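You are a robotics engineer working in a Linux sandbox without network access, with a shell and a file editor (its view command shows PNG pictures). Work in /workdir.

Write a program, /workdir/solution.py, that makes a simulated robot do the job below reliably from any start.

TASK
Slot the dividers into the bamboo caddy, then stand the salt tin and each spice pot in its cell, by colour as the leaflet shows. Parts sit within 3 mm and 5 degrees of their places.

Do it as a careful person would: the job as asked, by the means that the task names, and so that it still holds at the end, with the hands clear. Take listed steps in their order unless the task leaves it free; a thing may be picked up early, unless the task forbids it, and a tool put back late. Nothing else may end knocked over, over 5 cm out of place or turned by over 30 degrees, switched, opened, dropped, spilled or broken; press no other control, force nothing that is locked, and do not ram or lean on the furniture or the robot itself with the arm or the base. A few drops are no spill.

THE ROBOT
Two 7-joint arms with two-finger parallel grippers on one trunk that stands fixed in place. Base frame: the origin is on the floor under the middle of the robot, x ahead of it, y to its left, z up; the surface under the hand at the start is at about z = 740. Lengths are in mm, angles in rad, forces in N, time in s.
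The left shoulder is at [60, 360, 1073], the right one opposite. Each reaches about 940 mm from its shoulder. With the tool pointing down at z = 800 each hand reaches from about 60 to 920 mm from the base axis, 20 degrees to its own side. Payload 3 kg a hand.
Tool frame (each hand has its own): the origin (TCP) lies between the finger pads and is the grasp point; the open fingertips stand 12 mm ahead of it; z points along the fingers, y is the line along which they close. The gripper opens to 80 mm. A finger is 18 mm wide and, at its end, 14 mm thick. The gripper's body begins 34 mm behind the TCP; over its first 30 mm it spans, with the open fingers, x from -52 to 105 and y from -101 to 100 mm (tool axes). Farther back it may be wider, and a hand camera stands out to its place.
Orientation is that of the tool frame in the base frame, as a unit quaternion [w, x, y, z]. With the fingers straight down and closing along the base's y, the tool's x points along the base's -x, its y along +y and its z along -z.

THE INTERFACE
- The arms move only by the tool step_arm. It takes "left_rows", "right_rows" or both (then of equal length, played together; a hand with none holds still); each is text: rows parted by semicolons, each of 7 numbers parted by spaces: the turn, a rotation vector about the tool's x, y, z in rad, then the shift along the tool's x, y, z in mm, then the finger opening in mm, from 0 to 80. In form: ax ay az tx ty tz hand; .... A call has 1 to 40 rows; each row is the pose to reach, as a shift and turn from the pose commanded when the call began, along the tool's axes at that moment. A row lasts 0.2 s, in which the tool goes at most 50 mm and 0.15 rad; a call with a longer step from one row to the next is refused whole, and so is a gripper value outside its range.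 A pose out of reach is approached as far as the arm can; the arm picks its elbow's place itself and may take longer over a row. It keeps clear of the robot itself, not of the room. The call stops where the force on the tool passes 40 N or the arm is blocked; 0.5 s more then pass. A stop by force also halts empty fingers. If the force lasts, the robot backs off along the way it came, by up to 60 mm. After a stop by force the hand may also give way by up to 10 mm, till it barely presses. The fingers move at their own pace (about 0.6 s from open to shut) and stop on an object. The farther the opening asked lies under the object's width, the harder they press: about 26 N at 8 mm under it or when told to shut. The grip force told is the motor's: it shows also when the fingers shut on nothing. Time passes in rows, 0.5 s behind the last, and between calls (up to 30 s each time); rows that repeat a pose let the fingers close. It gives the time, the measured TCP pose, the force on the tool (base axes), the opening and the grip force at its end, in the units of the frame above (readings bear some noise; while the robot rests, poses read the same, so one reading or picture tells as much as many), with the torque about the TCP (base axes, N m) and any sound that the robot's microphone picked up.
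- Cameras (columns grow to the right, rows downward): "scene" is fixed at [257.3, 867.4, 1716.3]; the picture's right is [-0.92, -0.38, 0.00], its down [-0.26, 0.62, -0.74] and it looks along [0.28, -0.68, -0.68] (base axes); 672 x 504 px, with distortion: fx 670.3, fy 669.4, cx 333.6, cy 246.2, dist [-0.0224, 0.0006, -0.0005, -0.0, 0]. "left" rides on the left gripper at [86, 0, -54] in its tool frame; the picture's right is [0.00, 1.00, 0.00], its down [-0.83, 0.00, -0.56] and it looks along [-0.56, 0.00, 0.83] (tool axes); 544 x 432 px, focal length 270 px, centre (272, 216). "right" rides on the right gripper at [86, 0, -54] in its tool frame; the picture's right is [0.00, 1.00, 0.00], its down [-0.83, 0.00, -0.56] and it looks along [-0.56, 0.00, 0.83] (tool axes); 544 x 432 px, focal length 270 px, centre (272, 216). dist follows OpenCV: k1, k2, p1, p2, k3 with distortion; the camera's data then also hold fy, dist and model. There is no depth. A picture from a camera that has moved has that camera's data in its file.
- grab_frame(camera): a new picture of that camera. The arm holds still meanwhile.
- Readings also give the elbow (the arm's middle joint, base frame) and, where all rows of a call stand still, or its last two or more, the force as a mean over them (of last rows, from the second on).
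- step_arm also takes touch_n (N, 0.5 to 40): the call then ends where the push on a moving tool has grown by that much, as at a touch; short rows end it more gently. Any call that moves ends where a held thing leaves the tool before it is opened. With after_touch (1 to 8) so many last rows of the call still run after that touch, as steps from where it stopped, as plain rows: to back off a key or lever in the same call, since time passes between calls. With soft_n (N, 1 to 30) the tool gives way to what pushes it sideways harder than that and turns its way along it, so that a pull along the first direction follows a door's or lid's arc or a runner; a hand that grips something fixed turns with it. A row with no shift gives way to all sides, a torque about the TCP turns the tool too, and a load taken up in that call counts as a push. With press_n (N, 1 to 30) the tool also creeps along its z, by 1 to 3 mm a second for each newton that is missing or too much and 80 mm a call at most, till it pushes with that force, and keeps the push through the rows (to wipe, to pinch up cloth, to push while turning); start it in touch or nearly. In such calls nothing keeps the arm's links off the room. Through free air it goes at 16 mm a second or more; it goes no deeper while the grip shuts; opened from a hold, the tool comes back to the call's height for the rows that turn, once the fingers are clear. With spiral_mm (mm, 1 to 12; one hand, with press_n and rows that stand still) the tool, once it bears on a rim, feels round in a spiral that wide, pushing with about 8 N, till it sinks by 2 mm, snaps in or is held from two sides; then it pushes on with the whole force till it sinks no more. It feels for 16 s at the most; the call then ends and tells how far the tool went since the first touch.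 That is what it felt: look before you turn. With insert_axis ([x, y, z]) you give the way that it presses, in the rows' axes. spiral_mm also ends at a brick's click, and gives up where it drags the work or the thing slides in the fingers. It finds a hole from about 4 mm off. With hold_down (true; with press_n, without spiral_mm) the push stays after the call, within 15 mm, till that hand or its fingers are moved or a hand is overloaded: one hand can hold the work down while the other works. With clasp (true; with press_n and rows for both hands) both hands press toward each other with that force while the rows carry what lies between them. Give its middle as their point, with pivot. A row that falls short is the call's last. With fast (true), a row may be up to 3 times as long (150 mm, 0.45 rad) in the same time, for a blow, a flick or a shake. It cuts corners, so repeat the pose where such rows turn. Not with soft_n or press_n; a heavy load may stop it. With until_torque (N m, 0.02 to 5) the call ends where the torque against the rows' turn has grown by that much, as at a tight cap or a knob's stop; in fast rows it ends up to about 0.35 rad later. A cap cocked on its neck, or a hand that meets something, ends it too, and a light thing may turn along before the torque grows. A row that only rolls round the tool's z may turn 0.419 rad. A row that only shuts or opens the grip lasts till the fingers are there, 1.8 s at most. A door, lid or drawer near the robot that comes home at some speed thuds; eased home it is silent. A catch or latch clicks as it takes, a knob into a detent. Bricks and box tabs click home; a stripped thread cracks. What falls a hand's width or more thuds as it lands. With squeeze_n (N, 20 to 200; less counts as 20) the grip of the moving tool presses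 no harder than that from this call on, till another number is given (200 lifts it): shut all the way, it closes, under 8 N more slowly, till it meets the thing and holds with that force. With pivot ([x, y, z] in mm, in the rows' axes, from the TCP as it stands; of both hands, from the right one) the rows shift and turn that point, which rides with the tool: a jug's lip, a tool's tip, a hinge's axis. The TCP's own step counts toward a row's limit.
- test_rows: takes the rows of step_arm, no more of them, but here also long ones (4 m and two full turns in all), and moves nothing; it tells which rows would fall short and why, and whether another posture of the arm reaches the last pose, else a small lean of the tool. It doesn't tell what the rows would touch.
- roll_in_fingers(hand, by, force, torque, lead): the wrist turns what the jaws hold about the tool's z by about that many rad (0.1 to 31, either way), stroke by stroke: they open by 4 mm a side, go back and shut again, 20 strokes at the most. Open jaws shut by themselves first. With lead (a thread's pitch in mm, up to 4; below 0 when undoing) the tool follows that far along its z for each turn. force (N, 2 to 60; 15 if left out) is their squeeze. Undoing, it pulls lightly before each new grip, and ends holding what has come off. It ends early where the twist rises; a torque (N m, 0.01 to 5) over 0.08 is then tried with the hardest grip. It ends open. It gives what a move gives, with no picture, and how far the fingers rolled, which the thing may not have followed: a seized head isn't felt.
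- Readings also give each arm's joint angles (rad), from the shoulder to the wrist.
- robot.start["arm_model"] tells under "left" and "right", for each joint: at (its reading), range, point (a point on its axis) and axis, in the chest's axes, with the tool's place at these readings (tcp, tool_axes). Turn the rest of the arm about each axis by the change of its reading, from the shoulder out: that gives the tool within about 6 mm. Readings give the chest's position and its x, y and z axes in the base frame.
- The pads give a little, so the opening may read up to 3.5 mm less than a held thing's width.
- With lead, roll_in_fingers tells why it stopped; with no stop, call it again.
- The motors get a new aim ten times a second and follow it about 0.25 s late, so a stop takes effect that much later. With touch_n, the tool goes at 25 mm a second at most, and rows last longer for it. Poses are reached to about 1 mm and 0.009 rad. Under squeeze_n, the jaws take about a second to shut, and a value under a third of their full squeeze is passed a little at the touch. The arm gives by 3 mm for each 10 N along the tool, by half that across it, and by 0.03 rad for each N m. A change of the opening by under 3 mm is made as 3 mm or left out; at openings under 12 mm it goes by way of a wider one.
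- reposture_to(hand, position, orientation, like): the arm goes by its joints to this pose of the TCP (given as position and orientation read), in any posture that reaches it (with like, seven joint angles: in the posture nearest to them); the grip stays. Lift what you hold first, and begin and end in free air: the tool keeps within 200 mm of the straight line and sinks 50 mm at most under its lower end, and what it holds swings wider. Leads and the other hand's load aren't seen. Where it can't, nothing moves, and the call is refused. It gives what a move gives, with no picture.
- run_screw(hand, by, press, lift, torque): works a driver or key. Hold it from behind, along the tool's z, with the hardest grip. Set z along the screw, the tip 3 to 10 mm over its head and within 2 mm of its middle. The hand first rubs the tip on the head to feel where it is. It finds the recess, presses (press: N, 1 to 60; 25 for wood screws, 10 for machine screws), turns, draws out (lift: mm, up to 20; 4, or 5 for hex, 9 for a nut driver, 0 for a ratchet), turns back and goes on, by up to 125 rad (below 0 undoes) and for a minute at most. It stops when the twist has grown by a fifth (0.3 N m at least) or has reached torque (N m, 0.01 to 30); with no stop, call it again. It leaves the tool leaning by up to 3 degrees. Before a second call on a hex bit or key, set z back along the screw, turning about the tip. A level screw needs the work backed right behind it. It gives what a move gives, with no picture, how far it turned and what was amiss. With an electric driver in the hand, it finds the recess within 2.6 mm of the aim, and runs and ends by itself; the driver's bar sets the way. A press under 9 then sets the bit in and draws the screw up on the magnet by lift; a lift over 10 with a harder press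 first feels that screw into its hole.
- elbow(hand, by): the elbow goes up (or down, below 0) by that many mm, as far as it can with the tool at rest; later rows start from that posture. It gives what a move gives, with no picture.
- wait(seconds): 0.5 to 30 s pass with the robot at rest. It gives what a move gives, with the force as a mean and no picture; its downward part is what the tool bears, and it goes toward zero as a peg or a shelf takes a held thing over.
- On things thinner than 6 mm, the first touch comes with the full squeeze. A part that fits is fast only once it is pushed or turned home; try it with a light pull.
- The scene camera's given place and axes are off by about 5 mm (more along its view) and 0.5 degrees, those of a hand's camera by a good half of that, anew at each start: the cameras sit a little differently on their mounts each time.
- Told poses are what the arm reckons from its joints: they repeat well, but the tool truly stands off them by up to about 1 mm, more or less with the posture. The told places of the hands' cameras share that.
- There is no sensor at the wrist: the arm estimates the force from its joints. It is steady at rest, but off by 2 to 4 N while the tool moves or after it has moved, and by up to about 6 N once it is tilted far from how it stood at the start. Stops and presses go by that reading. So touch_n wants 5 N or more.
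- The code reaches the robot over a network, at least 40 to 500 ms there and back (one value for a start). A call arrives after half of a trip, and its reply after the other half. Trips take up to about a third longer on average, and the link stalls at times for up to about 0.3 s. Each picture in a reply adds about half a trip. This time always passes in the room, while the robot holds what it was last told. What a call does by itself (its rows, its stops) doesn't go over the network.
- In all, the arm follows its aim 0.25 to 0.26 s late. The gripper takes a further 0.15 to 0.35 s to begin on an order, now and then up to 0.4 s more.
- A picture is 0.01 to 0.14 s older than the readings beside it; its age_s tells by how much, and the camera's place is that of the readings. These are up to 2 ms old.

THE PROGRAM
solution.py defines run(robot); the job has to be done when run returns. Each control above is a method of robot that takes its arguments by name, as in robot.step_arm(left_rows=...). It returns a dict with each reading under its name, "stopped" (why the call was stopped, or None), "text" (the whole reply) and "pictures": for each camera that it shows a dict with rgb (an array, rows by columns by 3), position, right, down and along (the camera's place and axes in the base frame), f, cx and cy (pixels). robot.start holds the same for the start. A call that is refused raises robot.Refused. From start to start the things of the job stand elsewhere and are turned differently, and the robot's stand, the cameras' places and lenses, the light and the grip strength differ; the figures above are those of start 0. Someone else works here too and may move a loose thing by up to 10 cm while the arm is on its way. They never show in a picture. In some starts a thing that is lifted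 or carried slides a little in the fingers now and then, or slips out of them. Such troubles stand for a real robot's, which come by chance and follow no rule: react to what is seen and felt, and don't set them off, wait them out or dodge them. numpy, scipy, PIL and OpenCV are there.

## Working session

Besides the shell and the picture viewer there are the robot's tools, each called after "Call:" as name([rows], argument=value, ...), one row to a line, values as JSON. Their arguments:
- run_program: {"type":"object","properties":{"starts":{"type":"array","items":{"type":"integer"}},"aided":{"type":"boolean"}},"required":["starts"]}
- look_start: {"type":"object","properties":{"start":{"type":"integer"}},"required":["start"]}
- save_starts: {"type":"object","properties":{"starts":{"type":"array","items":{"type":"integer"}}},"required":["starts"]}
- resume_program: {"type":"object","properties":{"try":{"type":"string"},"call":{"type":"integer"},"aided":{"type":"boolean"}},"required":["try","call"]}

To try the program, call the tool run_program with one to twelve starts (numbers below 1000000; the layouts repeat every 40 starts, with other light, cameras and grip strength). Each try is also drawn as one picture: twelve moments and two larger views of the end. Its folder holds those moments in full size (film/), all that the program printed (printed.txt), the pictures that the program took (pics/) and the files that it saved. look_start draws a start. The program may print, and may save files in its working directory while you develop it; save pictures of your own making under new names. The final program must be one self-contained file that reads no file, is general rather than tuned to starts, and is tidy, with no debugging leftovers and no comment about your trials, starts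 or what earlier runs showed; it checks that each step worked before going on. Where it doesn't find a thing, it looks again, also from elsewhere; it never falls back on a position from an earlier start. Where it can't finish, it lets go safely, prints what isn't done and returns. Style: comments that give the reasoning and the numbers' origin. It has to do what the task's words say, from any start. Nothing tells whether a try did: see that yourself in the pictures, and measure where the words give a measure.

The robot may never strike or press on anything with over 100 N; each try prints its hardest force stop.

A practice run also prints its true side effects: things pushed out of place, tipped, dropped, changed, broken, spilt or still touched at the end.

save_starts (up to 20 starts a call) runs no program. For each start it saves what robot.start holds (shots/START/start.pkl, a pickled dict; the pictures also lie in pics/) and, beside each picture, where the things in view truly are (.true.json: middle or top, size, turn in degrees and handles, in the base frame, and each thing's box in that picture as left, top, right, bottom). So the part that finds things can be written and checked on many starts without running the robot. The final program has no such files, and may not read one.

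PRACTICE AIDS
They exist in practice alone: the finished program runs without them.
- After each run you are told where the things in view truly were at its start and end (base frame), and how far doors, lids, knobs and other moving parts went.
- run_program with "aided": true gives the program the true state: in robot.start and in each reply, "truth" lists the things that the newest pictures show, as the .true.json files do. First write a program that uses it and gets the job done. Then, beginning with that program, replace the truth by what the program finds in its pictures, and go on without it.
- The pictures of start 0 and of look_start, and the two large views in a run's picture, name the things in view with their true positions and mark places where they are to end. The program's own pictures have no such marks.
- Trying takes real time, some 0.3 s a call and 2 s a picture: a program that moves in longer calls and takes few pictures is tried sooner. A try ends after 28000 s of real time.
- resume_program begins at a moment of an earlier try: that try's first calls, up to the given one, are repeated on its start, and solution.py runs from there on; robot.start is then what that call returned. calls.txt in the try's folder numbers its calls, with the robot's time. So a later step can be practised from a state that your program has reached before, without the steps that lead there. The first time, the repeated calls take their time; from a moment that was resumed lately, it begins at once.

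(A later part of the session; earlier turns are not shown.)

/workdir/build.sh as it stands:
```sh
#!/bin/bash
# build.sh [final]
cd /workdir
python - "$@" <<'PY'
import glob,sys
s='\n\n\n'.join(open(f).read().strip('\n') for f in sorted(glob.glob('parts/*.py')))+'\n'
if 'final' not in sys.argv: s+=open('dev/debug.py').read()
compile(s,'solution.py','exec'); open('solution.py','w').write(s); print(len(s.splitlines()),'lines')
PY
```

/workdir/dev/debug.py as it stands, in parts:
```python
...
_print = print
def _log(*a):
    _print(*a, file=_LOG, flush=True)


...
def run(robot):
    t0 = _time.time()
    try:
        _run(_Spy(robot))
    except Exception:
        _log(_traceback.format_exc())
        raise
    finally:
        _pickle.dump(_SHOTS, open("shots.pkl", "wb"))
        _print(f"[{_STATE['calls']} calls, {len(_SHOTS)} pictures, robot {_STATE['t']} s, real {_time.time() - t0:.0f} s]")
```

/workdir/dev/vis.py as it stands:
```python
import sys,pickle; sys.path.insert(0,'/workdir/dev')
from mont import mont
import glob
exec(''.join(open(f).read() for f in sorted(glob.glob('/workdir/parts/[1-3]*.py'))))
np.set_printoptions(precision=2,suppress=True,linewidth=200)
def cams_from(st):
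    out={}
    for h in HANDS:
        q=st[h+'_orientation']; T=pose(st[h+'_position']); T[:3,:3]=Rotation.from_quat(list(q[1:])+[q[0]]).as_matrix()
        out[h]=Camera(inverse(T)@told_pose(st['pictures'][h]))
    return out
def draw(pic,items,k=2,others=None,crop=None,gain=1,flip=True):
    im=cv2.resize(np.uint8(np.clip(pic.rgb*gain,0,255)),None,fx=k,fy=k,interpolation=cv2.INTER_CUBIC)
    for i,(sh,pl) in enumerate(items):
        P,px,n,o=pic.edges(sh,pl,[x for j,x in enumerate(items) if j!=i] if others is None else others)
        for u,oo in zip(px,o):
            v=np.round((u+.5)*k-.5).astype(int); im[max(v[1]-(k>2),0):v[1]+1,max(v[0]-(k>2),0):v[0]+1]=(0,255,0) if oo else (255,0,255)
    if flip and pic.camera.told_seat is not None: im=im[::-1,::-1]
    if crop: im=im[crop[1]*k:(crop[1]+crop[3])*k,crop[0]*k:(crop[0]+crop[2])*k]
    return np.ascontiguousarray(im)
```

Call:
run_program(starts=[0,1,2,3,4,5], aided=true)

```text
start 0: the program crashed; ended at 46 s after 22 calls; force stops 0; side effects: none; picture: runs/008_start0/film.png
truly, at the start (base frame, mm): bamboo caddy middle [711.0, 3.0, 763.0], turned -83.0 degrees; long divider middle [705.0, 300.0, 768.0], turned -2.0 degrees; cross divider middle [653.0, 257.0, 768.0], turned -2.0 degrees; cross divider middle [651.0, 212.0, 768.0], turned -2.0 degrees; short divider middle [785.0, 229.0, 768.0], turned -2.0 degrees; paprika pot middle [561.0, -326.0, 783.0], turned -31.0 degrees; turmeric pot middle [761.0, -189.0, 783.0], turned 133.0 degrees; oregano pot middle [655.0, -344.0, 783.0], turned -58.0 degrees; cumin pot middle [481.0, -69.0, 783.0], turned -150.0 degrees; pepper pot middle [597.0, -201.0, 783.0], turned -146.0 degrees; juniper pot middle [417.0, -215.0,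 783.0], turned 118.0 degrees; sea salt tin middle [570.0, 35.0, 781.0], turned 100.0 degrees; pulp strainer middle [595.0, -480.0, 755.0], turned -90.0 degrees; divider holder middle [703.0, 255.0, 749.0], turned -92.0 degrees
truly, at the end (base frame, mm): bamboo caddy middle [711.0, 3.0, 763.0], turned -83.0 degrees; long divider middle [705.0, 300.0, 768.0], turned -2.0 degrees; cross divider middle [653.0, 257.0, 768.0], turned -2.0 degrees; cross divider middle [651.0, 212.0, 768.0], turned -2.0 degrees; short divider middle [785.0, 229.0, 768.0], turned -2.0 degrees; paprika pot middle [561.0, -326.0, 783.0], turned -31.0 degrees; turmeric pot middle [761.0, -189.0, 783.0], turned 133.0 degrees; oregano pot middle [655.0, -344.0, 783.0], turned -58.0 degrees; cumin pot middle [481.0, -69.0, 783.0], turned -150.0 degrees; pepper pot middle [597.0, -201.0, 783.0], turned -146.0 degrees; juniper pot middle [417.0, -215.0, 783.0], turned 118.0 degrees; sea salt tin middle [570.0, 35.0, 781.0], turned 100.0 degrees; leaflet middle [926.0, -60.0, 873.0], turned -89.0 degrees; divider holder middle [703.0, 255.0, 749.0], turned -92.0 degrees; pulp strainer middle [595.0, -480.0, 755.0], turned -90.0 degrees; drip dish middle [555.0, -625.0, 749.0], turned -90.0 degrees
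[22 calls, 10 pictures, robot 45.8 s, real 81 s]
Traceback (most recent call last):
  File "solution.py", line 1287, in run
    _run(_Spy(robot))
    ~~~~^^^^^^^^^^^^^
  File "solution.py", line 1165, in run
    job.work()
    ~~~~~~~~^^
  File "solution.py", line 1270, in outer
    return inner(self, *a, **k)
  File "solution.py", line 1146, in work
    self.survey()
    ~~~~~~~~~~~^^
  File "solution.py", line 1270, in outer
    return inner(self, *a, **k)
  File "solution.py", line 1016, in survey
    self.face_caddy(close)
    ~~~~~~~~~~~~~~~^^^^^^^
  File "solution.py", line 1270, in outer
    return inner(self, *a, **k)
  File "solution.py", line 996, in face_caddy
    print("groove", np.array(darkness))
    ~~~~~^^^^^^^^^^^^^^^^^^^^^^^^^^^^^^
  File "solution.py", line 1183, in print
    if "off by" not in a and "groove" not in a:
       ^^^^^^^^^^^^^^^^^
ValueError: The truth value of an array with more than one element is ambiguous. Use a.any() or a.all()

start 1: the program crashed; ended at 55 s after 22 calls; force stops 0; side effects: none; picture: runs/008_start1/film.png
truly, at the start (base frame, mm): bamboo caddy middle [680.0, 121.0, 763.0], turned 101.0 degrees; long divider middle [639.0, 437.0, 768.0], turned -14.0 degrees; cross divider middle [579.0, 406.0, 768.0], turned -14.0 degrees; cross divider middle [569.0, 362.0, 768.0], turned -14.0 degrees; short divider middle [703.0, 352.0, 768.0], turned -14.0 degrees; paprika pot middle [631.0, -161.0, 783.0], turned -94.0 degrees; turmeric pot middle [777.0, -83.0, 783.0], turned -118.0 degrees; oregano pot middle [760.0, -177.0, 783.0], turned -173.0 degrees; cumin pot middle [468.0, 2.0, 783.0], turned -166.0 degrees; pepper pot middle [601.0, -58.0, 783.0], turned -91.0 degrees; juniper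 pot middle [537.0, -159.0, 783.0], turned -163.0 degrees; sea salt tin middle [475.0, 149.0, 781.0], turned -133.0 degrees; pulp strainer middle [595.0, -330.0, 755.0], turned -90.0 degrees; divider holder middle [628.0, 393.0, 749.0], turned -104.0 degrees
truly, at the end (base frame, mm): bamboo caddy middle [680.0, 121.0, 763.0], turned 101.0 degrees; long divider middle [639.0, 437.0, 768.0], turned -14.0 degrees; cross divider middle [579.0, 406.0, 768.0], turned -14.0 degrees; cross divider middle [569.0, 362.0, 768.0], turned -14.0 degrees; short divider middle [703.0, 352.0, 768.0], turned -14.0 degrees; paprika pot middle [631.0, -161.0, 783.0], turned -94.0 degrees; turmeric pot middle [777.0, -83.0, 783.0], turned -118.0 degrees; oregano pot middle [760.0, -177.0, 783.0], turned -173.0 degrees; cumin pot middle [468.0, 2.0, 783.0], turned -166.0 degrees; pepper pot middle [601.0, -58.0, 783.0], turned -91.0 degrees; juniper pot middle [537.0, -159.0, 783.0], turned -163.0 degrees; sea salt tin middle [475.0, 149.0, 781.0], turned -133.0 degrees; leaflet middle [884.0, 203.0, 873.0], turned -91.0 degrees; divider holder middle [628.0, 393.0, 749.0], turned -104.0 degrees; drip dish middle [555.0, -475.0, 749.0], turned -90.0 degrees; pulp strainer middle [595.0, -330.0, 755.0], turned -90.0 degrees
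[22 calls, 10 pictures, robot 54.4 s, real 101 s]
Traceback (most recent call last):
  File "solution.py", line 1287, in run
    _run(_Spy(robot))
    ~~~~^^^^^^^^^^^^^
  File "solution.py", line 1165, in run
    job.work()
    ~~~~~~~~^^
  File "solution.py", line 1270, in outer
    return inner(self, *a, **k)
  File "solution.py", line 1146, in work
    self.survey()
    ~~~~~~~~~~~^^
  File "solution.py", line 1270, in outer
    return inner(self, *a, **k)
  File "solution.py", line 1016, in survey
    self.face_caddy(close)
    ~~~~~~~~~~~~~~~^^^^^^^
  File "solution.py", line 1270, in outer
    return inner(self, *a, **k)
  File "solution.py", line 996, in face_caddy
    print("groove", np.array(darkness))
    ~~~~~^^^^^^^^^^^^^^^^^^^^^^^^^^^^^^
  File "solution.py", line 1183, in print
    if "off by" not in a and "groove" not in a:
       ^^^^^^^^^^^^^^^^^
ValueError: The truth value of an array with more than one element is ambiguous. Use a.any() or a.all()

start 2: the program crashed; ended at 49 s after 22 calls; force stops 0; side effects: none; picture: runs/008_start2/film.png
truly, at the start (base frame, mm): bamboo caddy middle [655.0, 88.0, 763.0], turned -88.0 degrees; long divider middle [634.0, 359.0, 768.0], turned -7.0 degrees; cross divider middle [579.0, 320.0, 768.0], turned -7.0 degrees; cross divider middle [573.0, 276.0, 768.0], turned -7.0 degrees; short divider middle [708.0, 282.0, 768.0], turned -7.0 degrees; paprika pot middle [499.0, -209.0, 783.0], turned 162.0 degrees; turmeric pot middle [735.0, -146.0, 783.0], turned -78.0 degrees; oregano pot middle [750.0, -309.0, 783.0], turned 73.0 degrees; cumin pot middle [501.0, -44.0, 783.0], turned -177.0 degrees; pepper pot middle [663.0, -133.0, 783.0], turned -86.0 degrees; juniper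 pot middle [574.0, -135.0, 783.0], turned -100.0 degrees; sea salt tin middle [495.0, 42.0, 781.0], turned 180.0 degrees; pulp strainer middle [595.0, -380.0, 755.0], turned -90.0 degrees; divider holder middle [628.0, 314.0, 749.0], turned -97.0 degrees; drip dish middle [555.0, -525.0, 749.0], turned -90.0 degrees; spouted juice bowl middle [716.0, -471.0, 762.0], turned -102.0 degrees
truly, at the end (base frame, mm): bamboo caddy middle [655.0, 88.0, 763.0], turned -88.0 degrees; long divider middle [634.0, 359.0, 768.0], turned -7.0 degrees; cross divider middle [579.0, 320.0, 768.0], turned -7.0 degrees; cross divider middle [573.0, 276.0, 768.0], turned -7.0 degrees; paprika pot middle [499.0, -209.0, 783.0], turned 162.0 degrees; turmeric pot middle [735.0, -146.0, 783.0], turned -78.0 degrees; oregano pot middle [750.0, -309.0, 783.0], turned 73.0 degrees; cumin pot middle [501.0, -44.0, 783.0], turned -177.0 degrees; pepper pot middle [663.0, -133.0, 783.0], turned -86.0 degrees; juniper pot middle [574.0, -135.0, 783.0], turned -100.0 degrees; sea salt tin middle [495.0, 42.0, 781.0], turned 180.0 degrees; leaflet middle [936.0, 66.0, 873.0], turned -91.0 degrees; divider holder middle [628.0, 314.0, 749.0], turned -97.0 degrees; drip dish middle [555.0, -525.0, 749.0], turned -90.0 degrees; pulp strainer middle [595.0, -380.0, 755.0], turned -90.0 degrees
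[22 calls, 10 pictures, robot 49.0 s, real 91 s]
Traceback (most recent call last):
  File "solution.py", line 1287, in run
    _run(_Spy(robot))
    ~~~~^^^^^^^^^^^^^
  File "solution.py", line 1165, in run
    job.work()
    ~~~~~~~~^^
  File "solution.py", line 1270, in outer
    return inner(self, *a, **k)
  File "solution.py", line 1146, in work
    self.survey()
    ~~~~~~~~~~~^^
  File "solution.py", line 1270, in outer
    return inner(self, *a, **k)
  File "solution.py", line 1016, in survey
    self.face_caddy(close)
    ~~~~~~~~~~~~~~~^^^^^^^
  File "solution.py", line 1270, in outer
    return inner(self, *a, **k)
  File "solution.py", line 996, in face_caddy
    print("groove", np.array(darkness))
    ~~~~~^^^^^^^^^^^^^^^^^^^^^^^^^^^^^^
  File "solution.py", line 1183, in print
    if "off by" not in a and "groove" not in a:
       ^^^^^^^^^^^^^^^^^
ValueError: The truth value of an array with more than one element is ambiguous. Use a.any() or a.all()

start 3: the program crashed; ended at 50 s after 22 calls; force stops 0; side effects: none; picture: runs/008_start3/film.png
truly, at the start (base frame, mm): bamboo caddy middle [664.0, 116.0, 763.0], turned -88.0 degrees; long divider middle [626.0, 397.0, 768.0], turned -4.0 degrees; cross divider middle [573.0, 356.0, 768.0], turned -4.0 degrees; cross divider middle [570.0, 311.0, 768.0], turned -4.0 degrees; short divider middle [705.0, 324.0, 768.0], turned -4.0 degrees; paprika pot middle [610.0, -186.0, 783.0], turned -66.0 degrees; turmeric pot middle [744.0, -122.0, 783.0], turned 2.0 degrees; oregano pot middle [799.0, -219.0, 783.0], turned 20.0 degrees; cumin pot middle [536.0, 1.0, 783.0], turned -103.0 degrees; pepper pot middle [627.0, -98.0, 783.0], turned -129.0 degrees; juniper pot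 middle [384.0, -2.0, 783.0], turned -106.0 degrees; sea salt tin middle [537.0, 171.0, 781.0], turned -108.0 degrees; divider holder middle [623.0, 352.0, 749.0], turned -94.0 degrees; pulp strainer middle [595.0, -330.0, 755.0], turned -90.0 degrees; spouted juice bowl middle [716.0, -421.0, 762.0], turned -102.0 degrees; leaflet middle [892.0, 154.0, 873.0], turned -92.0 degrees
truly, at the end (base frame, mm): bamboo caddy middle [664.0, 116.0, 763.0], turned -88.0 degrees; long divider middle [626.0, 397.0, 768.0], turned -4.0 degrees; cross divider middle [573.0, 356.0, 768.0], turned -4.0 degrees; cross divider middle [570.0, 311.0, 768.0], turned -4.0 degrees; short divider middle [705.0, 324.0, 768.0], turned -4.0 degrees; paprika pot middle [610.0, -186.0, 783.0], turned -66.0 degrees; turmeric pot middle [744.0, -122.0, 783.0], turned 2.0 degrees; oregano pot middle [799.0, -219.0, 783.0], turned 20.0 degrees; cumin pot middle [536.0, 1.0, 783.0], turned -103.0 degrees; pepper pot middle [627.0, -98.0, 783.0], turned -129.0 degrees; juniper pot middle [384.0, -2.0, 783.0], turned -106.0 degrees; sea salt tin middle [537.0, 171.0, 781.0], turned -108.0 degrees; leaflet middle [892.0, 154.0, 873.0], turned -92.0 degrees; divider holder middle [623.0, 352.0, 749.0], turned -94.0 degrees; drip dish middle [555.0, -475.0, 749.0], turned -90.0 degrees; pulp strainer middle [595.0, -330.0, 755.0], turned -90.0 degrees
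[22 calls, 10 pictures, robot 49.8 s, real 90 s]
Traceback (most recent call last):
  File "solution.py", line 1287, in run
    _run(_Spy(robot))
    ~~~~^^^^^^^^^^^^^
  File "solution.py", line 1165, in run
    job.work()
    ~~~~~~~~^^
  File "solution.py", line 1270, in outer
    return inner(self, *a, **k)
  File "solution.py", line 1146, in work
    self.survey()
    ~~~~~~~~~~~^^
  File "solution.py", line 1270, in outer
    return inner(self, *a, **k)
  File "solution.py", line 1016, in survey
    self.face_caddy(close)
    ~~~~~~~~~~~~~~~^^^^^^^
  File "solution.py", line 1270, in outer
    return inner(self, *a, **k)
  File "solution.py", line 996, in face_caddy
    print("groove", np.array(darkness))
    ~~~~~^^^^^^^^^^^^^^^^^^^^^^^^^^^^^^
  File "solution.py", line 1183, in print
    if "off by" not in a and "groove" not in a:
       ^^^^^^^^^^^^^^^^^
ValueError: The truth value of an array with more than one element is ambiguous. Use a.any() or a.all()

start 4: the program crashed; ended at 52 s after 22 calls; force stops 0; side effects: none; picture: runs/008_start4/film.png
truly, at the start (base frame, mm): bamboo caddy middle [686.0, -15.0, 763.0], turned -89.0 degrees; long divider middle [684.0, 282.0, 768.0], turned -29.0 degrees; cross divider middle [619.0, 267.0, 768.0], turned -29.0 degrees; cross divider middle [597.0, 227.0, 768.0], turned -29.0 degrees; short divider middle [725.0, 183.0, 768.0], turned -29.0 degrees; paprika pot middle [609.0, -328.0, 783.0], turned -97.0 degrees; turmeric pot middle [796.0, -199.0, 783.0], turned -130.0 degrees; oregano pot middle [782.0, -336.0, 783.0], turned -128.0 degrees; cumin pot middle [529.0, -130.0, 783.0], turned -141.0 degrees; pepper pot middle [678.0, -189.0, 783.0], turned 90.0 degrees; juniper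 pot middle [426.0, -153.0, 783.0], turned 63.0 degrees; sea salt tin middle [488.0, 45.0, 781.0], turned 44.0 degrees; divider holder middle [663.0, 243.0, 749.0], turned -119.0 degrees; pulp strainer middle [595.0, -480.0, 755.0], turned -90.0 degrees; leaflet middle [933.0, 66.0, 873.0], turned -92.0 degrees
truly, at the end (base frame, mm): bamboo caddy middle [686.0, -15.0, 763.0], turned -89.0 degrees; long divider middle [684.0, 282.0, 768.0], turned -29.0 degrees; cross divider middle [619.0, 267.0, 768.0], turned -29.0 degrees; cross divider middle [597.0, 227.0, 768.0], turned -29.0 degrees; short divider middle [725.0, 183.0, 768.0], turned -29.0 degrees; paprika pot middle [609.0, -328.0, 783.0], turned -97.0 degrees; turmeric pot middle [796.0, -199.0, 783.0], turned -130.0 degrees; oregano pot middle [782.0, -336.0, 783.0], turned -128.0 degrees; cumin pot middle [529.0, -130.0, 783.0], turned -141.0 degrees; pepper pot middle [678.0, -189.0, 783.0], turned 90.0 degrees; juniper pot middle [426.0, -153.0, 783.0], turned 63.0 degrees; sea salt tin middle [488.0, 45.0, 781.0], turned 44.0 degrees; leaflet middle [933.0, 66.0, 873.0], turned -92.0 degrees; divider holder middle [663.0, 243.0, 749.0], turned -119.0 degrees; pulp strainer middle [595.0, -480.0, 755.0], turned -90.0 degrees; drip dish middle [555.0, -625.0, 749.0], turned -90.0 degrees
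[22 calls, 10 pictures, robot 51.5 s, real 84 s]
Traceback (most recent call last):
  File "solution.py", line 1287, in run
    _run(_Spy(robot))
    ~~~~^^^^^^^^^^^^^
  File "solution.py", line 1165, in run
    job.work()
    ~~~~~~~~^^
  File "solution.py", line 1270, in outer
    return inner(self, *a, **k)
  File "solution.py", line 1146, in work
    self.survey()
    ~~~~~~~~~~~^^
  File "solution.py", line 1270, in outer
    return inner(self, *a, **k)
  File "solution.py", line 1016, in survey
    self.face_caddy(close)
    ~~~~~~~~~~~~~~~^^^^^^^
  File "solution.py", line 1270, in outer
    return inner(self, *a, **k)
  File "solution.py", line 996, in face_caddy
    print("groove", np.array(darkness))
    ~~~~~^^^^^^^^^^^^^^^^^^^^^^^^^^^^^^
  File "solution.py", line 1183, in print
    if "off by" not in a and "groove" not in a:
       ^^^^^^^^^^^^^^^^^
ValueError: The truth value of an array with more than one element is ambiguous. Use a.any() or a.all()

start 5: the program crashed; ended at 52 s after 22 calls; force stops 0; side effects: none; picture: runs/008_start5/film.png
truly, at the start (base frame, mm): bamboo caddy middle [781.0, 8.0, 763.0], turned -89.0 degrees; long divider middle [708.0, 287.0, 768.0], turned 14.0 degrees; cross divider middle [670.0, 232.0, 768.0], turned 14.0 degrees; cross divider middle [681.0, 188.0, 768.0], turned 14.0 degrees; short divider middle [805.0, 242.0, 768.0], turned 14.0 degrees; paprika pot middle [646.0, -283.0, 783.0], turned 140.0 degrees; turmeric pot middle [786.0, -183.0, 783.0], turned -105.0 degrees; oregano pot middle [773.0, -324.0, 783.0], turned 49.0 degrees; cumin pot middle [638.0, -68.0, 783.0], turned 52.0 degrees; pepper pot middle [685.0, -195.0, 783.0], turned -67.0 degrees; juniper pot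 middle [475.0, -47.0, 783.0], turned -83.0 degrees; sea salt tin middle [475.0, 49.0, 781.0], turned 22.0 degrees; divider holder middle [719.0, 244.0, 749.0], turned -76.0 degrees; pulp strainer middle [645.0, -430.0, 755.0], turned -90.0 degrees
truly, at the end (base frame, mm): bamboo caddy middle [781.0, 8.0, 763.0], turned -89.0 degrees; long divider middle [708.0, 287.0, 768.0], turned 14.0 degrees; cross divider middle [670.0, 232.0, 768.0], turned 14.0 degrees; cross divider middle [681.0, 188.0, 768.0], turned 14.0 degrees; short divider middle [805.0, 242.0, 768.0], turned 14.0 degrees; paprika pot middle [646.0, -283.0, 783.0], turned 140.0 degrees; turmeric pot middle [786.0, -183.0, 783.0], turned -105.0 degrees; oregano pot middle [773.0, -324.0, 783.0], turned 49.0 degrees; cumin pot middle [638.0, -68.0, 783.0], turned 52.0 degrees; pepper pot middle [685.0, -195.0, 783.0], turned -67.0 degrees; juniper pot middle [475.0, -47.0, 783.0], turned -83.0 degrees; sea salt tin middle [475.0, 49.0, 781.0], turned 22.0 degrees; leaflet middle [989.0, -67.0, 873.0], turned -90.0 degrees; divider holder middle [719.0, 244.0, 749.0], turned -76.0 degrees; pulp strainer middle [645.0, -430.0, 755.0], turned -90.0 degrees; drip dish middle [605.0, -575.0, 749.0], turned -90.0 degrees
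[22 calls, 10 pictures, robot 51.1 s, real 92 s]
Traceback (most recent call last):
  File "solution.py", line 1287, in run
    _run(_Spy(robot))
    ~~~~^^^^^^^^^^^^^
  File "solution.py", line 1165, in run
    job.work()
    ~~~~~~~~^^
  File "solution.py", line 1270, in outer
    return inner(self, *a, **k)
  File "solution.py", line 1146, in work
    self.survey()
    ~~~~~~~~~~~^^
  File "solution.py", line 1270, in outer
    return inner(self, *a, **k)
  File "solution.py", line 1016, in survey
    self.face_caddy(close)
    ~~~~~~~~~~~~~~~^^^^^^^
  File "solution.py", line 1270, in outer
    return inner(self, *a, **k)
  File "solution.py", line 996, in face_caddy
    print("groove", np.array(darkness))
    ~~~~~^^^^^^^^^^^^^^^^^^^^^^^^^^^^^^
  File "solution.py", line 1183, in print
    if "off by" not in a and "groove" not in a:
       ^^^^^^^^^^^^^^^^^
ValueError: The truth value of an array with more than one element is ambiguous. Use a.any() or a.all()
```

```bash
cd /workdir && sed -i 's/    if "off by" not in a and "groove" not in a:/    if not any(isinstance(x, str) and x in ("off by", "groove") for x in a):/' dev/debug.py && python - <<'EOF'
p='/workdir/dev/debug.py'; s=open(p).read()
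s=s.replace('''        _log(_traceback.format_exc())
        raise
''','''        _log(_traceback.format_exc())
        _print("CRASH", _traceback.format_exc().splitlines()[-1])
''')
open(p,'w').write(s)
EOF
./build.sh; for s in 0 1 2 3 4 5; do grep -h "seat" runs/008_start$s/log.txt | sed 's/moved.*err/err/' | cut -c1-150; grep -h search runs/008_start$s/log.txt | awk '{printf "%s%s %s %s; ", $2,substr($3,1,3),$9,$10}'; echo; done; ls -l --time-style=full-iso runs/008_start*/film.png | cut -c40-
```

```text
1293 lines
     fit caddy wood pics[4, 5, 6] S0.95 n1528 err [-0.04 -0.78 -0.14] dyaw -0.2 seat [-0.49  2.79 -0.96 -0.11 -0.03 -0.  ]
     fit caddy wood pics[7, 8, 9] S0.91 n1495 err [-0.13 -0.59 -0.13] dyaw -0.4 seat [ 2.32 -2.64 -0.72  0.15 -0.02 -0.08]
caddybam L0.50 S0.68; tinNon L0.59 S0.63; potbla L0.79 S0.62; potblu L0.83 S0.54; potred L0.89 S0.79; potyel L0.83 S0.73; potgre L0.80 S0.90; potora L0.73 S0.57; leafletNon L0.57 S0.76; longwal L0.80 S0.74; crosswal L0.75 S0.81; crosswal L0.89 S0.81; shortwal L0.77 S0.61; 
     fit caddy wood pics[4, 5, 6] S0.97 n1529 err [-0.69 -0.75 -0.54] dyaw 0.3 seat [-0.59  0.93 -3.49 -0.22  0.07  0.11]
     fit caddy wood pics[7, 8, 9] S0.96 n1554 err [-0.34 -0.09 -0.53] dyaw 0.1 seat [-0.06 -1.37 -0.54  0.17 -0.07 -0.05]
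caddybam L0.56 S0.75; tinNon L0.64 S0.68; potbla L0.70 S0.55; potblu L0.82 S0.63; potred L0.79 S0.59; potyel L0.73 S0.63; potgre L0.80 S0.61; potora L0.81 S0.58; leafletNon L0.67 S0.97; longwal L0.87 S0.92; crosswal L0.91 S0.91; crosswal L0.90 S0.92; shortwal L0.86 S0.71; 
     fit caddy wood pics[4, 5, 6] S0.93 n1494 err [-0.23 -0.03 -0.98] dyaw 0.6 seat [ 0.89  0.46  6.73 -0.17 -0.05 -0.06]
     fit caddy wood pics[7, 8, 9] S0.93 n1435 err [-0.1   0.9  -1.03] dyaw 0.3 seat [ 0.67  1.7  -2.26  0.01 -0.11 -0.1 ]
caddybam L0.68 S0.84; tinNon L0.78 S0.50; potbla L0.71 S0.73; potblu L0.78 S0.73; potred L0.89 S0.84; potyel L0.74 S0.86; potgre L0.92 S0.90; potora L0.79 S0.86; leafletNon L0.76 S0.89; longwal L0.85 S0.90; crosswal L0.91 S0.90; crosswal L0.91 S0.88; shortwal L0.83 S0.81; 
     fit caddy wood pics[4, 5, 6] S0.90 n1473 err [-0.01 -0.25  0.27] dyaw 0.2 seat [ 1.48  2.09 -2.37 -0.01 -0.   -0.04]
     fit caddy wood pics[7, 8, 9] S0.94 n1504 err [-0.15  0.36  0.33] dyaw 0.4 seat [ 1.03 -2.08  2.67  0.02  0.11  0.04]
caddybam L0.65 S0.83; tinNon L0.75 S0.76; potbla L0.61 S0.67; potblu L0.84 S0.72; potred L0.78 S0.66; potyel L0.88 S0.88; potgre L0.91 S0.82; potora L0.79 S0.89; leafletNon L0.76 S0.97; longwal L0.85 S0.91; crosswal L0.90 S0.93; crosswal L0.91 S0.90; shortwal L0.90 S0.84; 
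     fit caddy wood pics[4, 5, 6] S0.93 n1416 err [-0.64  0.01 -1.45] dyaw -0.3 seat [-0.02  0.14  2.33 -0.1   0.06  0.04]
     fit caddy wood pics[7, 8, 9] S0.93 n1491 err [-0.35 -0.48 -1.44] dyaw -0.3 seat [-1.5   0.83  1.56 -0.55 -0.2  -0.09]
caddybam L0.62 S0.93; tinNon L0.76 S0.62; potbla L0.89 S0.75; potblu L0.83 S0.75; potred L0.79 S0.89; potyel L0.71 S0.76; potgre L0.77 S0.95; potora L0.80 S0.79; leafletNon L0.82 S0.96; longwal L0.87 S0.84; crosswal L0.89 S0.89; crosswal L0.87 S0.90; shortwal L0.88 S0.73; 
     fit caddy wood pics[4, 5, 6] S0.92 n1505 err [ 0.22 -0.48  1.23] dyaw 0.3 seat [-0.27  1.23  0.45  0.24  0.07 -0.01]
     fit caddy wood pics[7, 8, 9] S0.92 n1505 err [0.14 0.09 1.27] dyaw 0.6 seat [ 0.32  0.12  2.95  0.22 -0.03 -0.02]
caddybam L0.65 S0.88; tinNon L0.77 S0.72; potbla L0.73 S0.91; potblu L0.79 S0.87; potred L0.91 S0.84; potyel L0.61 S0.97; potgre L0.91 S0.93; potora L0.92 S0.93; leafletNon L0.72 S0.93; longwal L0.81 S0.83; crosswal L0.87 S0.90; crosswal L0.85 S0.83; shortwal L0.91 S0.71; 
1-01 00:00:00.000000000 +0000 runs/008_start0/film.png
1-01 00:00:00.000000000 +0000 runs/008_start1/film.png
1-01 00:00:00.000000000 +0000 runs/008_start2/film.png
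1-01 00:00:00.000000000 +0000 runs/008_start3/film.png
1-01 00:00:00.000000000 +0000 runs/008_start4/film.png
1-01 00:00:00.000000000 +0000 runs/008_start5/film.png
```

Call:
run_program(starts=[0,1,2,3], aided=true)

```text
start 0: the program ran to its end; ended at 442 s after 243 calls; force stops 0; side effects: none; picture: runs/009_start0/film.png
truly, at the start (base frame, mm): bamboo caddy middle [711.0, 3.0, 763.0], turned -83.0 degrees; long divider middle [705.0, 300.0, 768.0], turned -2.0 degrees; cross divider middle [653.0, 257.0, 768.0], turned -2.0 degrees; cross divider middle [651.0, 212.0, 768.0], turned -2.0 degrees; short divider middle [785.0, 229.0, 768.0], turned -2.0 degrees; paprika pot middle [561.0, -326.0, 783.0], turned -31.0 degrees; turmeric pot middle [761.0, -189.0, 783.0], turned 133.0 degrees; oregano pot middle [655.0, -344.0, 783.0], turned -58.0 degrees; cumin pot middle [481.0, -69.0, 783.0], turned -150.0 degrees; pepper pot middle [597.0, -201.0, 783.0], turned -146.0 degrees; juniper pot middle [417.0, -215.0, 783.0], turned 118.0 degrees; sea salt tin middle [570.0, 35.0, 781.0], turned 100.0 degrees; pulp strainer middle [595.0, -480.0, 755.0], turned -90.0 degrees; divider holder middle [703.0, 255.0, 749.0], turned -92.0 degrees
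truly, at the end (base frame, mm): bamboo caddy middle [711.0, 3.0, 763.0], turned -83.0 degrees; long divider middle [711.0, 3.0, 766.0], turned -83.0 degrees; cross divider middle [704.0, 62.0, 766.0], turned 6.0 degrees; cross divider middle [718.0, -57.0, 766.0], turned 7.0 degrees; short divider middle [683.0, 0.0, 766.0], turned 6.0 degrees; paprika pot middle [671.0, 88.0, 789.0], turned 13.0 degrees; turmeric pot middle [679.0, 28.0, 789.0], turned 109.0 degrees; oregano pot middle [686.0, -31.0, 789.0], turned -131.0 degrees; cumin pot middle [692.0, -90.0, 789.0], turned 179.0 degrees; pepper pot middle [635.0, -243.0, 765.0], turned -137.0 degrees; juniper pot middle [752.0, -83.0, 789.0], turned 149.0 degrees; sea salt tin middle [742.0, 5.0, 787.0], turned 97.0 degrees; pulp strainer middle [595.0, -480.0, 755.0], turned -90.0 degrees; drip dish middle [555.0, -625.0, 749.0], turned -90.0 degrees
the left arm did not arrive: stopped in row 4 (left hand): the held thing left the tool; the commanded pose is now the measured one
the black pot is not where it was
the left arm did not arrive: stopped in row 5 (left hand): the held thing left the tool; the commanded pose is now the measured one
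the black pot has not been found
not done: ['black pot']
[243 calls, 83 pictures, robot 442.2 s, real 605 s]

start 1: the program ran to its end; ended at 142 s after 64 calls; force stops 0; side effects: sc rail is still touched; picture: runs/009_start1/film.png
truly, at the start (base frame, mm): bamboo caddy middle [680.0, 121.0, 763.0], turned 101.0 degrees; long divider middle [639.0, 437.0, 768.0], turned -14.0 degrees; cross divider middle [579.0, 406.0, 768.0], turned -14.0 degrees; cross divider middle [569.0, 362.0, 768.0], turned -14.0 degrees; short divider middle [703.0, 352.0, 768.0], turned -14.0 degrees; paprika pot middle [631.0, -161.0, 783.0], turned -94.0 degrees; turmeric pot middle [777.0, -83.0, 783.0], turned -118.0 degrees; oregano pot middle [760.0, -177.0, 783.0], turned -173.0 degrees; cumin pot middle [468.0, 2.0, 783.0], turned -166.0 degrees; pepper pot middle [601.0, -58.0, 783.0], turned -91.0 degrees; juniper pot middle [537.0, -159.0, 783.0], turned -163.0 degrees; sea salt tin middle [475.0, 149.0, 781.0], turned -133.0 degrees; pulp strainer middle [595.0, -330.0, 755.0], turned -90.0 degrees; divider holder middle [628.0, 393.0, 749.0], turned -104.0 degrees
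truly, at the end (base frame, mm): bamboo caddy middle [679.0, 122.0, 763.0], turned 101.0 degrees; long divider middle [678.0, 174.0, 994.0], turned -90.0 degrees; cross divider middle [579.0, 406.0, 768.0], turned -14.0 degrees; cross divider middle [569.0, 362.0, 768.0], turned -14.0 degrees; short divider middle [703.0, 352.0, 768.0], turned -14.0 degrees; paprika pot middle [631.0, -161.0, 783.0], turned -94.0 degrees; turmeric pot middle [777.0, -83.0, 783.0], turned -118.0 degrees; cumin pot middle [468.0, 2.0, 783.0], turned -166.0 degrees; pepper pot middle [601.0, -58.0, 783.0], turned -91.0 degrees; juniper pot middle [537.0, -159.0, 783.0], turned -163.0 degrees; sea salt tin middle [475.0, 149.0, 781.0], turned -133.0 degrees; leaflet middle [884.0, 203.0, 873.0], turned -91.0 degrees; divider holder middle [628.0, 393.0, 749.0], turned -104.0 degrees; drip dish middle [555.0, -475.0, 749.0], turned -90.0 degrees; pulp strainer middle [595.0, -330.0, 755.0], turned -90.0 degrees
the long divider is stuck 27 mm over its seat
the long divider is stuck 21 mm over its seat
the long divider is stuck 21 mm over its seat
Not done: there is no room to put the long divider down
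[64 calls, 24 pictures, robot 141.9 s, real 258 s]

start 2: the program ran to its end; ended at 137 s after 65 calls; force stops 0; side effects: sc rail is still touched; picture: runs/009_start2/film.png
truly, at the start (base frame, mm): bamboo caddy middle [655.0, 88.0, 763.0], turned -88.0 degrees; long divider middle [634.0, 359.0, 768.0], turned -7.0 degrees; cross divider middle [579.0, 320.0, 768.0], turned -7.0 degrees; cross divider middle [573.0, 276.0, 768.0], turned -7.0 degrees; short divider middle [708.0, 282.0, 768.0], turned -7.0 degrees; paprika pot middle [499.0, -209.0, 783.0], turned 162.0 degrees; turmeric pot middle [735.0, -146.0, 783.0], turned -78.0 degrees; oregano pot middle [750.0, -309.0, 783.0], turned 73.0 degrees; cumin pot middle [501.0, -44.0, 783.0], turned -177.0 degrees; pepper pot middle [663.0, -133.0, 783.0], turned -86.0 degrees; juniper pot middle [574.0, -135.0, 783.0], turned -100.0 degrees; sea salt tin middle [495.0, 42.0, 781.0], turned 180.0 degrees; pulp strainer middle [595.0, -380.0, 755.0], turned -90.0 degrees; divider holder middle [628.0, 314.0, 749.0], turned -97.0 degrees; drip dish middle [555.0, -525.0, 749.0], turned -90.0 degrees; spouted juice bowl middle [716.0, -471.0, 762.0], turned -102.0 degrees
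truly, at the end (base frame, mm): bamboo caddy middle [655.0, 88.0, 763.0], turned -88.0 degrees; long divider middle [654.0, 132.0, 1002.0], turned -92.0 degrees; cross divider middle [573.0, 276.0, 768.0], turned -7.0 degrees; paprika pot middle [499.0, -209.0, 783.0], turned 162.0 degrees; turmeric pot middle [735.0, -146.0, 783.0], turned -78.0 degrees; oregano pot middle [750.0, -309.0, 783.0], turned 73.0 degrees; cumin pot middle [501.0, -44.0, 783.0], turned -177.0 degrees; pepper pot middle [663.0, -133.0, 783.0], turned -86.0 degrees; juniper pot middle [574.0, -135.0, 783.0], turned -100.0 degrees; sea salt tin middle [495.0, 42.0, 781.0], turned 180.0 degrees; divider holder middle [628.0, 315.0, 749.0], turned -97.0 degrees; leaflet middle [936.0, 66.0, 873.0], turned -91.0 degrees; drip dish middle [555.0, -525.0, 749.0], turned -90.0 degrees; pulp strainer middle [595.0, -380.0, 755.0], turned -90.0 degrees
the long divider is stuck 14 mm over its seat
the long divider is stuck 14 mm over its seat
the long divider is stuck 14 mm over its seat
Not done: there is no room to put the long divider down
[65 calls, 24 pictures, robot 136.2 s, real 236 s]

start 3: the program ran to its end; ended at 620 s after 321 calls; force stops 0; side effects: none; picture: runs/009_start3/film.png
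truly, at the start (base frame, mm): bamboo caddy middle [664.0, 116.0, 763.0], turned -88.0 degrees; long divider middle [626.0, 397.0, 768.0], turned -4.0 degrees; cross divider middle [573.0, 356.0, 768.0], turned -4.0 degrees; cross divider middle [570.0, 311.0, 768.0], turned -4.0 degrees; short divider middle [705.0, 324.0, 768.0], turned -4.0 degrees; paprika pot middle [610.0, -186.0, 783.0], turned -66.0 degrees; turmeric pot middle [744.0, -122.0, 783.0], turned 2.0 degrees; oregano pot middle [799.0, -219.0, 783.0], turned 20.0 degrees; cumin pot middle [536.0, 1.0, 783.0], turned -103.0 degrees; pepper pot middle [627.0, -98.0, 783.0], turned -129.0 degrees; juniper pot middle [384.0, -2.0, 783.0], turned -106.0 degrees; sea salt tin middle [537.0, 171.0, 781.0], turned -108.0 degrees; divider holder middle [623.0, 352.0, 749.0], turned -94.0 degrees; pulp strainer middle [595.0, -330.0, 755.0], turned -90.0 degrees; spouted juice bowl middle [716.0, -421.0, 762.0], turned -102.0 degrees; leaflet middle [892.0, 154.0, 873.0], turned -92.0 degrees
truly, at the end (base frame, mm): bamboo caddy middle [664.0, 117.0, 763.0], turned -88.0 degrees; long divider middle [440.0, 383.0, 765.0], turned -2.0 degrees; cross divider middle [667.0, 57.0, 766.0], turned 2.0 degrees; cross divider middle [487.0, 442.0, 743.0], turned 7.0 degrees; short divider middle [636.0, 115.0, 766.0], turned 2.0 degrees; paprika pot middle [631.0, 205.0, 789.0], turned -10.0 degrees; turmeric pot middle [634.0, 145.0, 789.0], turned 88.0 degrees; oregano pot middle [799.0, -219.0, 783.0], turned 20.0 degrees; cumin pot middle [638.0, 26.0, 789.0], turned -151.0 degrees; pepper pot middle [692.0, 209.0, 789.0], turned -128.0 degrees; juniper pot middle [698.0, 28.0, 789.0], turned -108.0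 degrees; sea salt tin middle [695.0, 117.0, 787.0], turned -88.0 degrees; drip dish middle [555.0, -475.0, 749.0], turned -90.0 degrees; pulp strainer middle [595.0, -330.0, 755.0], turned -90.0 degrees; divider holder middle [624.0, 355.0, 749.0], turned -93.0 degrees
the long divider is stuck 23 mm over its seat
the long divider is stuck 22 mm over its seat
the long divider is stuck 23 mm over its seat
the left cross divider is not where it was
the left cross divider is stuck 38 mm over its seat
the left cross divider is stuck 37 mm over its seat
the right cross divider is not where it was
the green pot is not where it was
the green pot is not where it was
the green pot is not where it was
not done: ['long divider', 'left cross divider', 'green pot']
[321 calls, 113 pictures, robot 620.2 s, real 873 s]
```

```bash
cd /workdir && cat > dev/lg.sh <<'EOF'
#!/bin/bash
# lg.sh RUN FROM_PATTERN NLINES
f=$(ls -d /workdir/runs/$1*)/log.txt
grep -A${3:-30} -m${4:-1} -e "$2" $f | sed -e 's/  */ /g' -e 's/\[ /[/g' -e "s/{'touch_n': \([0-9]*\)}/T\1/" -e 's/stopped in row/row/' -e 's/; the commanded.*//' -e 's/true-believed (tool axes)/d/' -e 's/ sd \[[^]]*\]//' | cut -c1-${W:-170}
EOF
chmod +x dev/lg.sh; dev/lg.sh 009_start1 "^PICK long" 24; dev/lg.sh 009_start2 "^PICK long" 22 | grep -v "^ #[0-9]* t.*last\[[^]]*\] \["; dev/lg.sh 009_start3 "^PICK long" 22 | grep -v "^ #[0-9]* t.*last\[[^]]*\] \["; python dev/show.py 009_start1 10 11 12 13 14 17
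```

```text
PICK long divider left 
 #23 t60.6 l n16 last[-0.004 0.007 -1.87 226 -214 92.1 30] [623.6, 441.7, 873.4] w 29.7 F [0.9, 1.6, 1.0] 
 #24 PIC 10 left 
 fit long walnut pics[10] S1.00 n206 moved [-1.68 0.68 -0.12] [0.01 -0.01 0.08] err [0.83 -0.12 -0.95] dyaw 0.0 
 #25 t62.3 l n2 last[-0.006 0.002 -0.001 -1.62 -0.582 0.002 30] [625.1, 440.7, 873.4] w 29.7 F [-0.3, 1.4, 0.8] 
 #26 t67.1 l n20 last[-0 0 -0 -0.286 -0.741 96.3 30] T7 [625.4, 440.5, 777.5] w 29.7 F [0.2, 1.4, -1.0] 
 #27 PIC 11 left 
 fit long walnut pics[11] S0.95 n112 moved [-0.33 0.14 -0.11] [0. 0.02 -0.04] err [1.11 -0.33 -1.06] dyaw -0.0 
 #28 t69.4 l n2 last[-0 -0 -0 0 0 0 0] [625.4, 440.6, 777.6] w 6.0 F [0.2, 1.5, -0.9] 
PUT left
 #29 t73.0 l n14 last[0.005 -0.006 1.13 -124 -282 -118 0] [677.1, 136.0, 892.1] w 6.0 F [0.1, 1.0, -0.8] 
 #30 PIC 12 left held long divider: d [1.14 0.12 -1.26] tilt 0
 fit long walnut pics[12] S0.97 n112 moved [0.45 0.13 0.82] [-0.03 0.05 0.16] err [-0.12 -0.71 -0.43] dyaw -0.3 
 fit caddy wood pics[12] S0.98 n347 moved [-0.31 0.16 0.15] [-0.01 -0.06 0.01] err [-0.42 -0.44 -0.4 ] dyaw 0.1 
 #31 t74.8 l n2 last[-0 0.002 0.007 -0.212 -0.475 0 0] [677.1, 136.0, 892.3] w 6.0 F [0.2, 1.1, -0.8] 
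 #32 t78.4 l n14 last[0 0 0 -0 0 69.1 0] T7 [677.0, 135.3, 823.2] w 6.0 F [-0.2, 1.0, -0.7] 
 #33 PIC 13 left held long divider: d [1.48 0.34 -1.47] tilt 0
 fit long walnut pics[13] S0.97 n112 moved [0.56 0.15 0.86] [0.01 0.01 0.16] err [-0.3 -0.99 -0.61] dyaw 0.2 
 fit caddy wood pics[13] S0.97 n295 moved [-0.22 -0.08 -0.16] [-0.03 -0.05 -0.04] err [-0.31 -0.67 -0.56] dyaw 0.1 
 #34 t80.2 l n2 last[-0.001 0.003 -0.001 -0.14 -0.31 0.058 0] [676.9, 135.4, 823.4] w 6.0 F [0.0, 0.8, -0.6] 
 #35 t83.8 l n26 last[0 0 0 -0 0 50.3 0] T10 [676.5, 134.9, 803.5] w 6.0 F [0.4, 1.5, 0.3] STOP row 14 (left hand): the force on the tool changed by as much as was asked
TROUBLE in put : the long divider is stuck 27 mm over its seat
TROUBLE in bring : the long divider is stuck 27 mm over its seat
PRINT the long divider is stuck 27 mm over its seat
RECOVER
PICK long divider left 
 #24 PIC 10 left 
 fit long walnut pics[10] S0.99 n215 moved [0.76 -0.12 -0.06] [0.01 -0.01 -0.04] err [-0.58 0.58 -0.87] dyaw -0.3 
 #26 t61.0 l n20 last[-0 0 0 -0.207 -0.182 97.4 30] T7 [604.5, 363.5, 776.7] w 29.8 F [0.8, -0.3, 0.4] 
 #27 PIC 11 left 
 fit long walnut pics[11] S0.85 n106 moved [3.16 -0.08 -0.03] [0. -0.01 0.04] err [-3.69 1.05 -0.89] dyaw -0.3 
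PUT left
 #31 PIC 12 left held long divider: d [-4.49 -0.34 -1.18] tilt 0
 fit long walnut pics[12] S0.84 n106 moved [-0.36 -0.02 -0.25] [0.01 -0.21 -0.21] err [0.19 4.07 -1.44] dyaw 0.3 
 fit caddy wood pics[12] S0.98 n367 moved [-0.01 -0.1 -0.06] [0. 0.02 -0. ] err [-0.24 0.96 -1.06] dyaw 0.3 
 #33 t72.9 l n14 last[-0 -0 0 -0.204 0.392 69.9 0] T7 [654.1, 119.7, 823.1] w 6.1 F [2.0, -0.2, 0.3] 
 #34 PIC 13 left held long divider: d [-4.08 0.01 -1.02] tilt 0
 fit long walnut pics[13] S0.84 n106 moved [-0.25 -0. -0.09] [0. -0.12 -0.23] err [-0.15 3.79 -1.1 ] dyaw -0.2 
 fit caddy wood pics[13] S0.99 n299 moved [0.27 -0.07 0.21] [0. -0.01 -0.01] err [-0.3 0.69 -0.85] dyaw 0.2 
 #36 t79.4 l n26 last[-0 -0 0 -0.147 0.283 50.4 0] T10 [654.0, 118.8, 789.5] w 6.1 F [1.3, -0.5, 1.3] STOP row 21 (left hand): the force on the tool changed by as much as
TROUBLE in put : the long divider is stuck 14 mm over its seat
PICK long divider left 
 #24 PIC 10 left 
 fit long walnut pics[10] S0.97 n178 moved [-0.07 0.42 0.05] [0. 0.01 0.03] err [0.2 -0.01 -0.14] dyaw -0.0 
 #26 t60.9 l n20 last[0 0 -0 0.747 -0.603 96 30] T7 [655.2, 395.0, 777.2] w 29.7 F [0.2, 0.2, -0.1] 
 #27 PIC 11 left 
 fit long walnut pics[11] S0.86 n95 moved [13.72 -0.2 -0.08] [-0. -0. -0.02] err [-13.46 1.14 -0.21] dyaw -0.0 
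PUT left
 #31 PIC 12 left held long divider: d [-13.22 0.13 -0.01] tilt 0
 fit long walnut pics[12] S0.88 n95 moved [2.61 -0.12 0.28] [0.01 -0.5 0.08] err [-0.62 15.65 0.2 ] dyaw 0.3 
 fit caddy wood pics[12] S0.97 n320 moved [0.25 -0.18 0.34] [0. 0.06 0.02] err [-0.22 0.01 0.67] dyaw 0.4 
 #33 t73.3 l n14 last[0 0 0 -0.193 -0.2 69.5 0] T7 [665.2, 85.0, 823.3] w 5.9 F [0.8, 1.2, 0.0] 
 #34 PIC 13 left held long divider: d [-13.2 0.84 -0.55] tilt 0
 fit long walnut pics[13] S0.88 n95 moved [2.66 -0.12 0.26] [0. -0.59 0.09] err [-1.34 15.61 -0.29] dyaw 0.4 
 fit caddy wood pics[13] S0.99 n270 moved [0.09 0.04 -0.42] [-0. 0.02 0.01] err [-0.17 -0.08 0.24] dyaw 0.4 
 #36 t78.9 l n26 last[0 0 0 0.209 0.217 50.3 0] T10 [665.1, 86.0, 799.0] w 5.9 F [0.8, 1.4, 1.1] STOP row 17 (left hand): the force on the tool changed by as much as was 
TROUBLE in put : the long divider is stuck 23 mm over its seat
```

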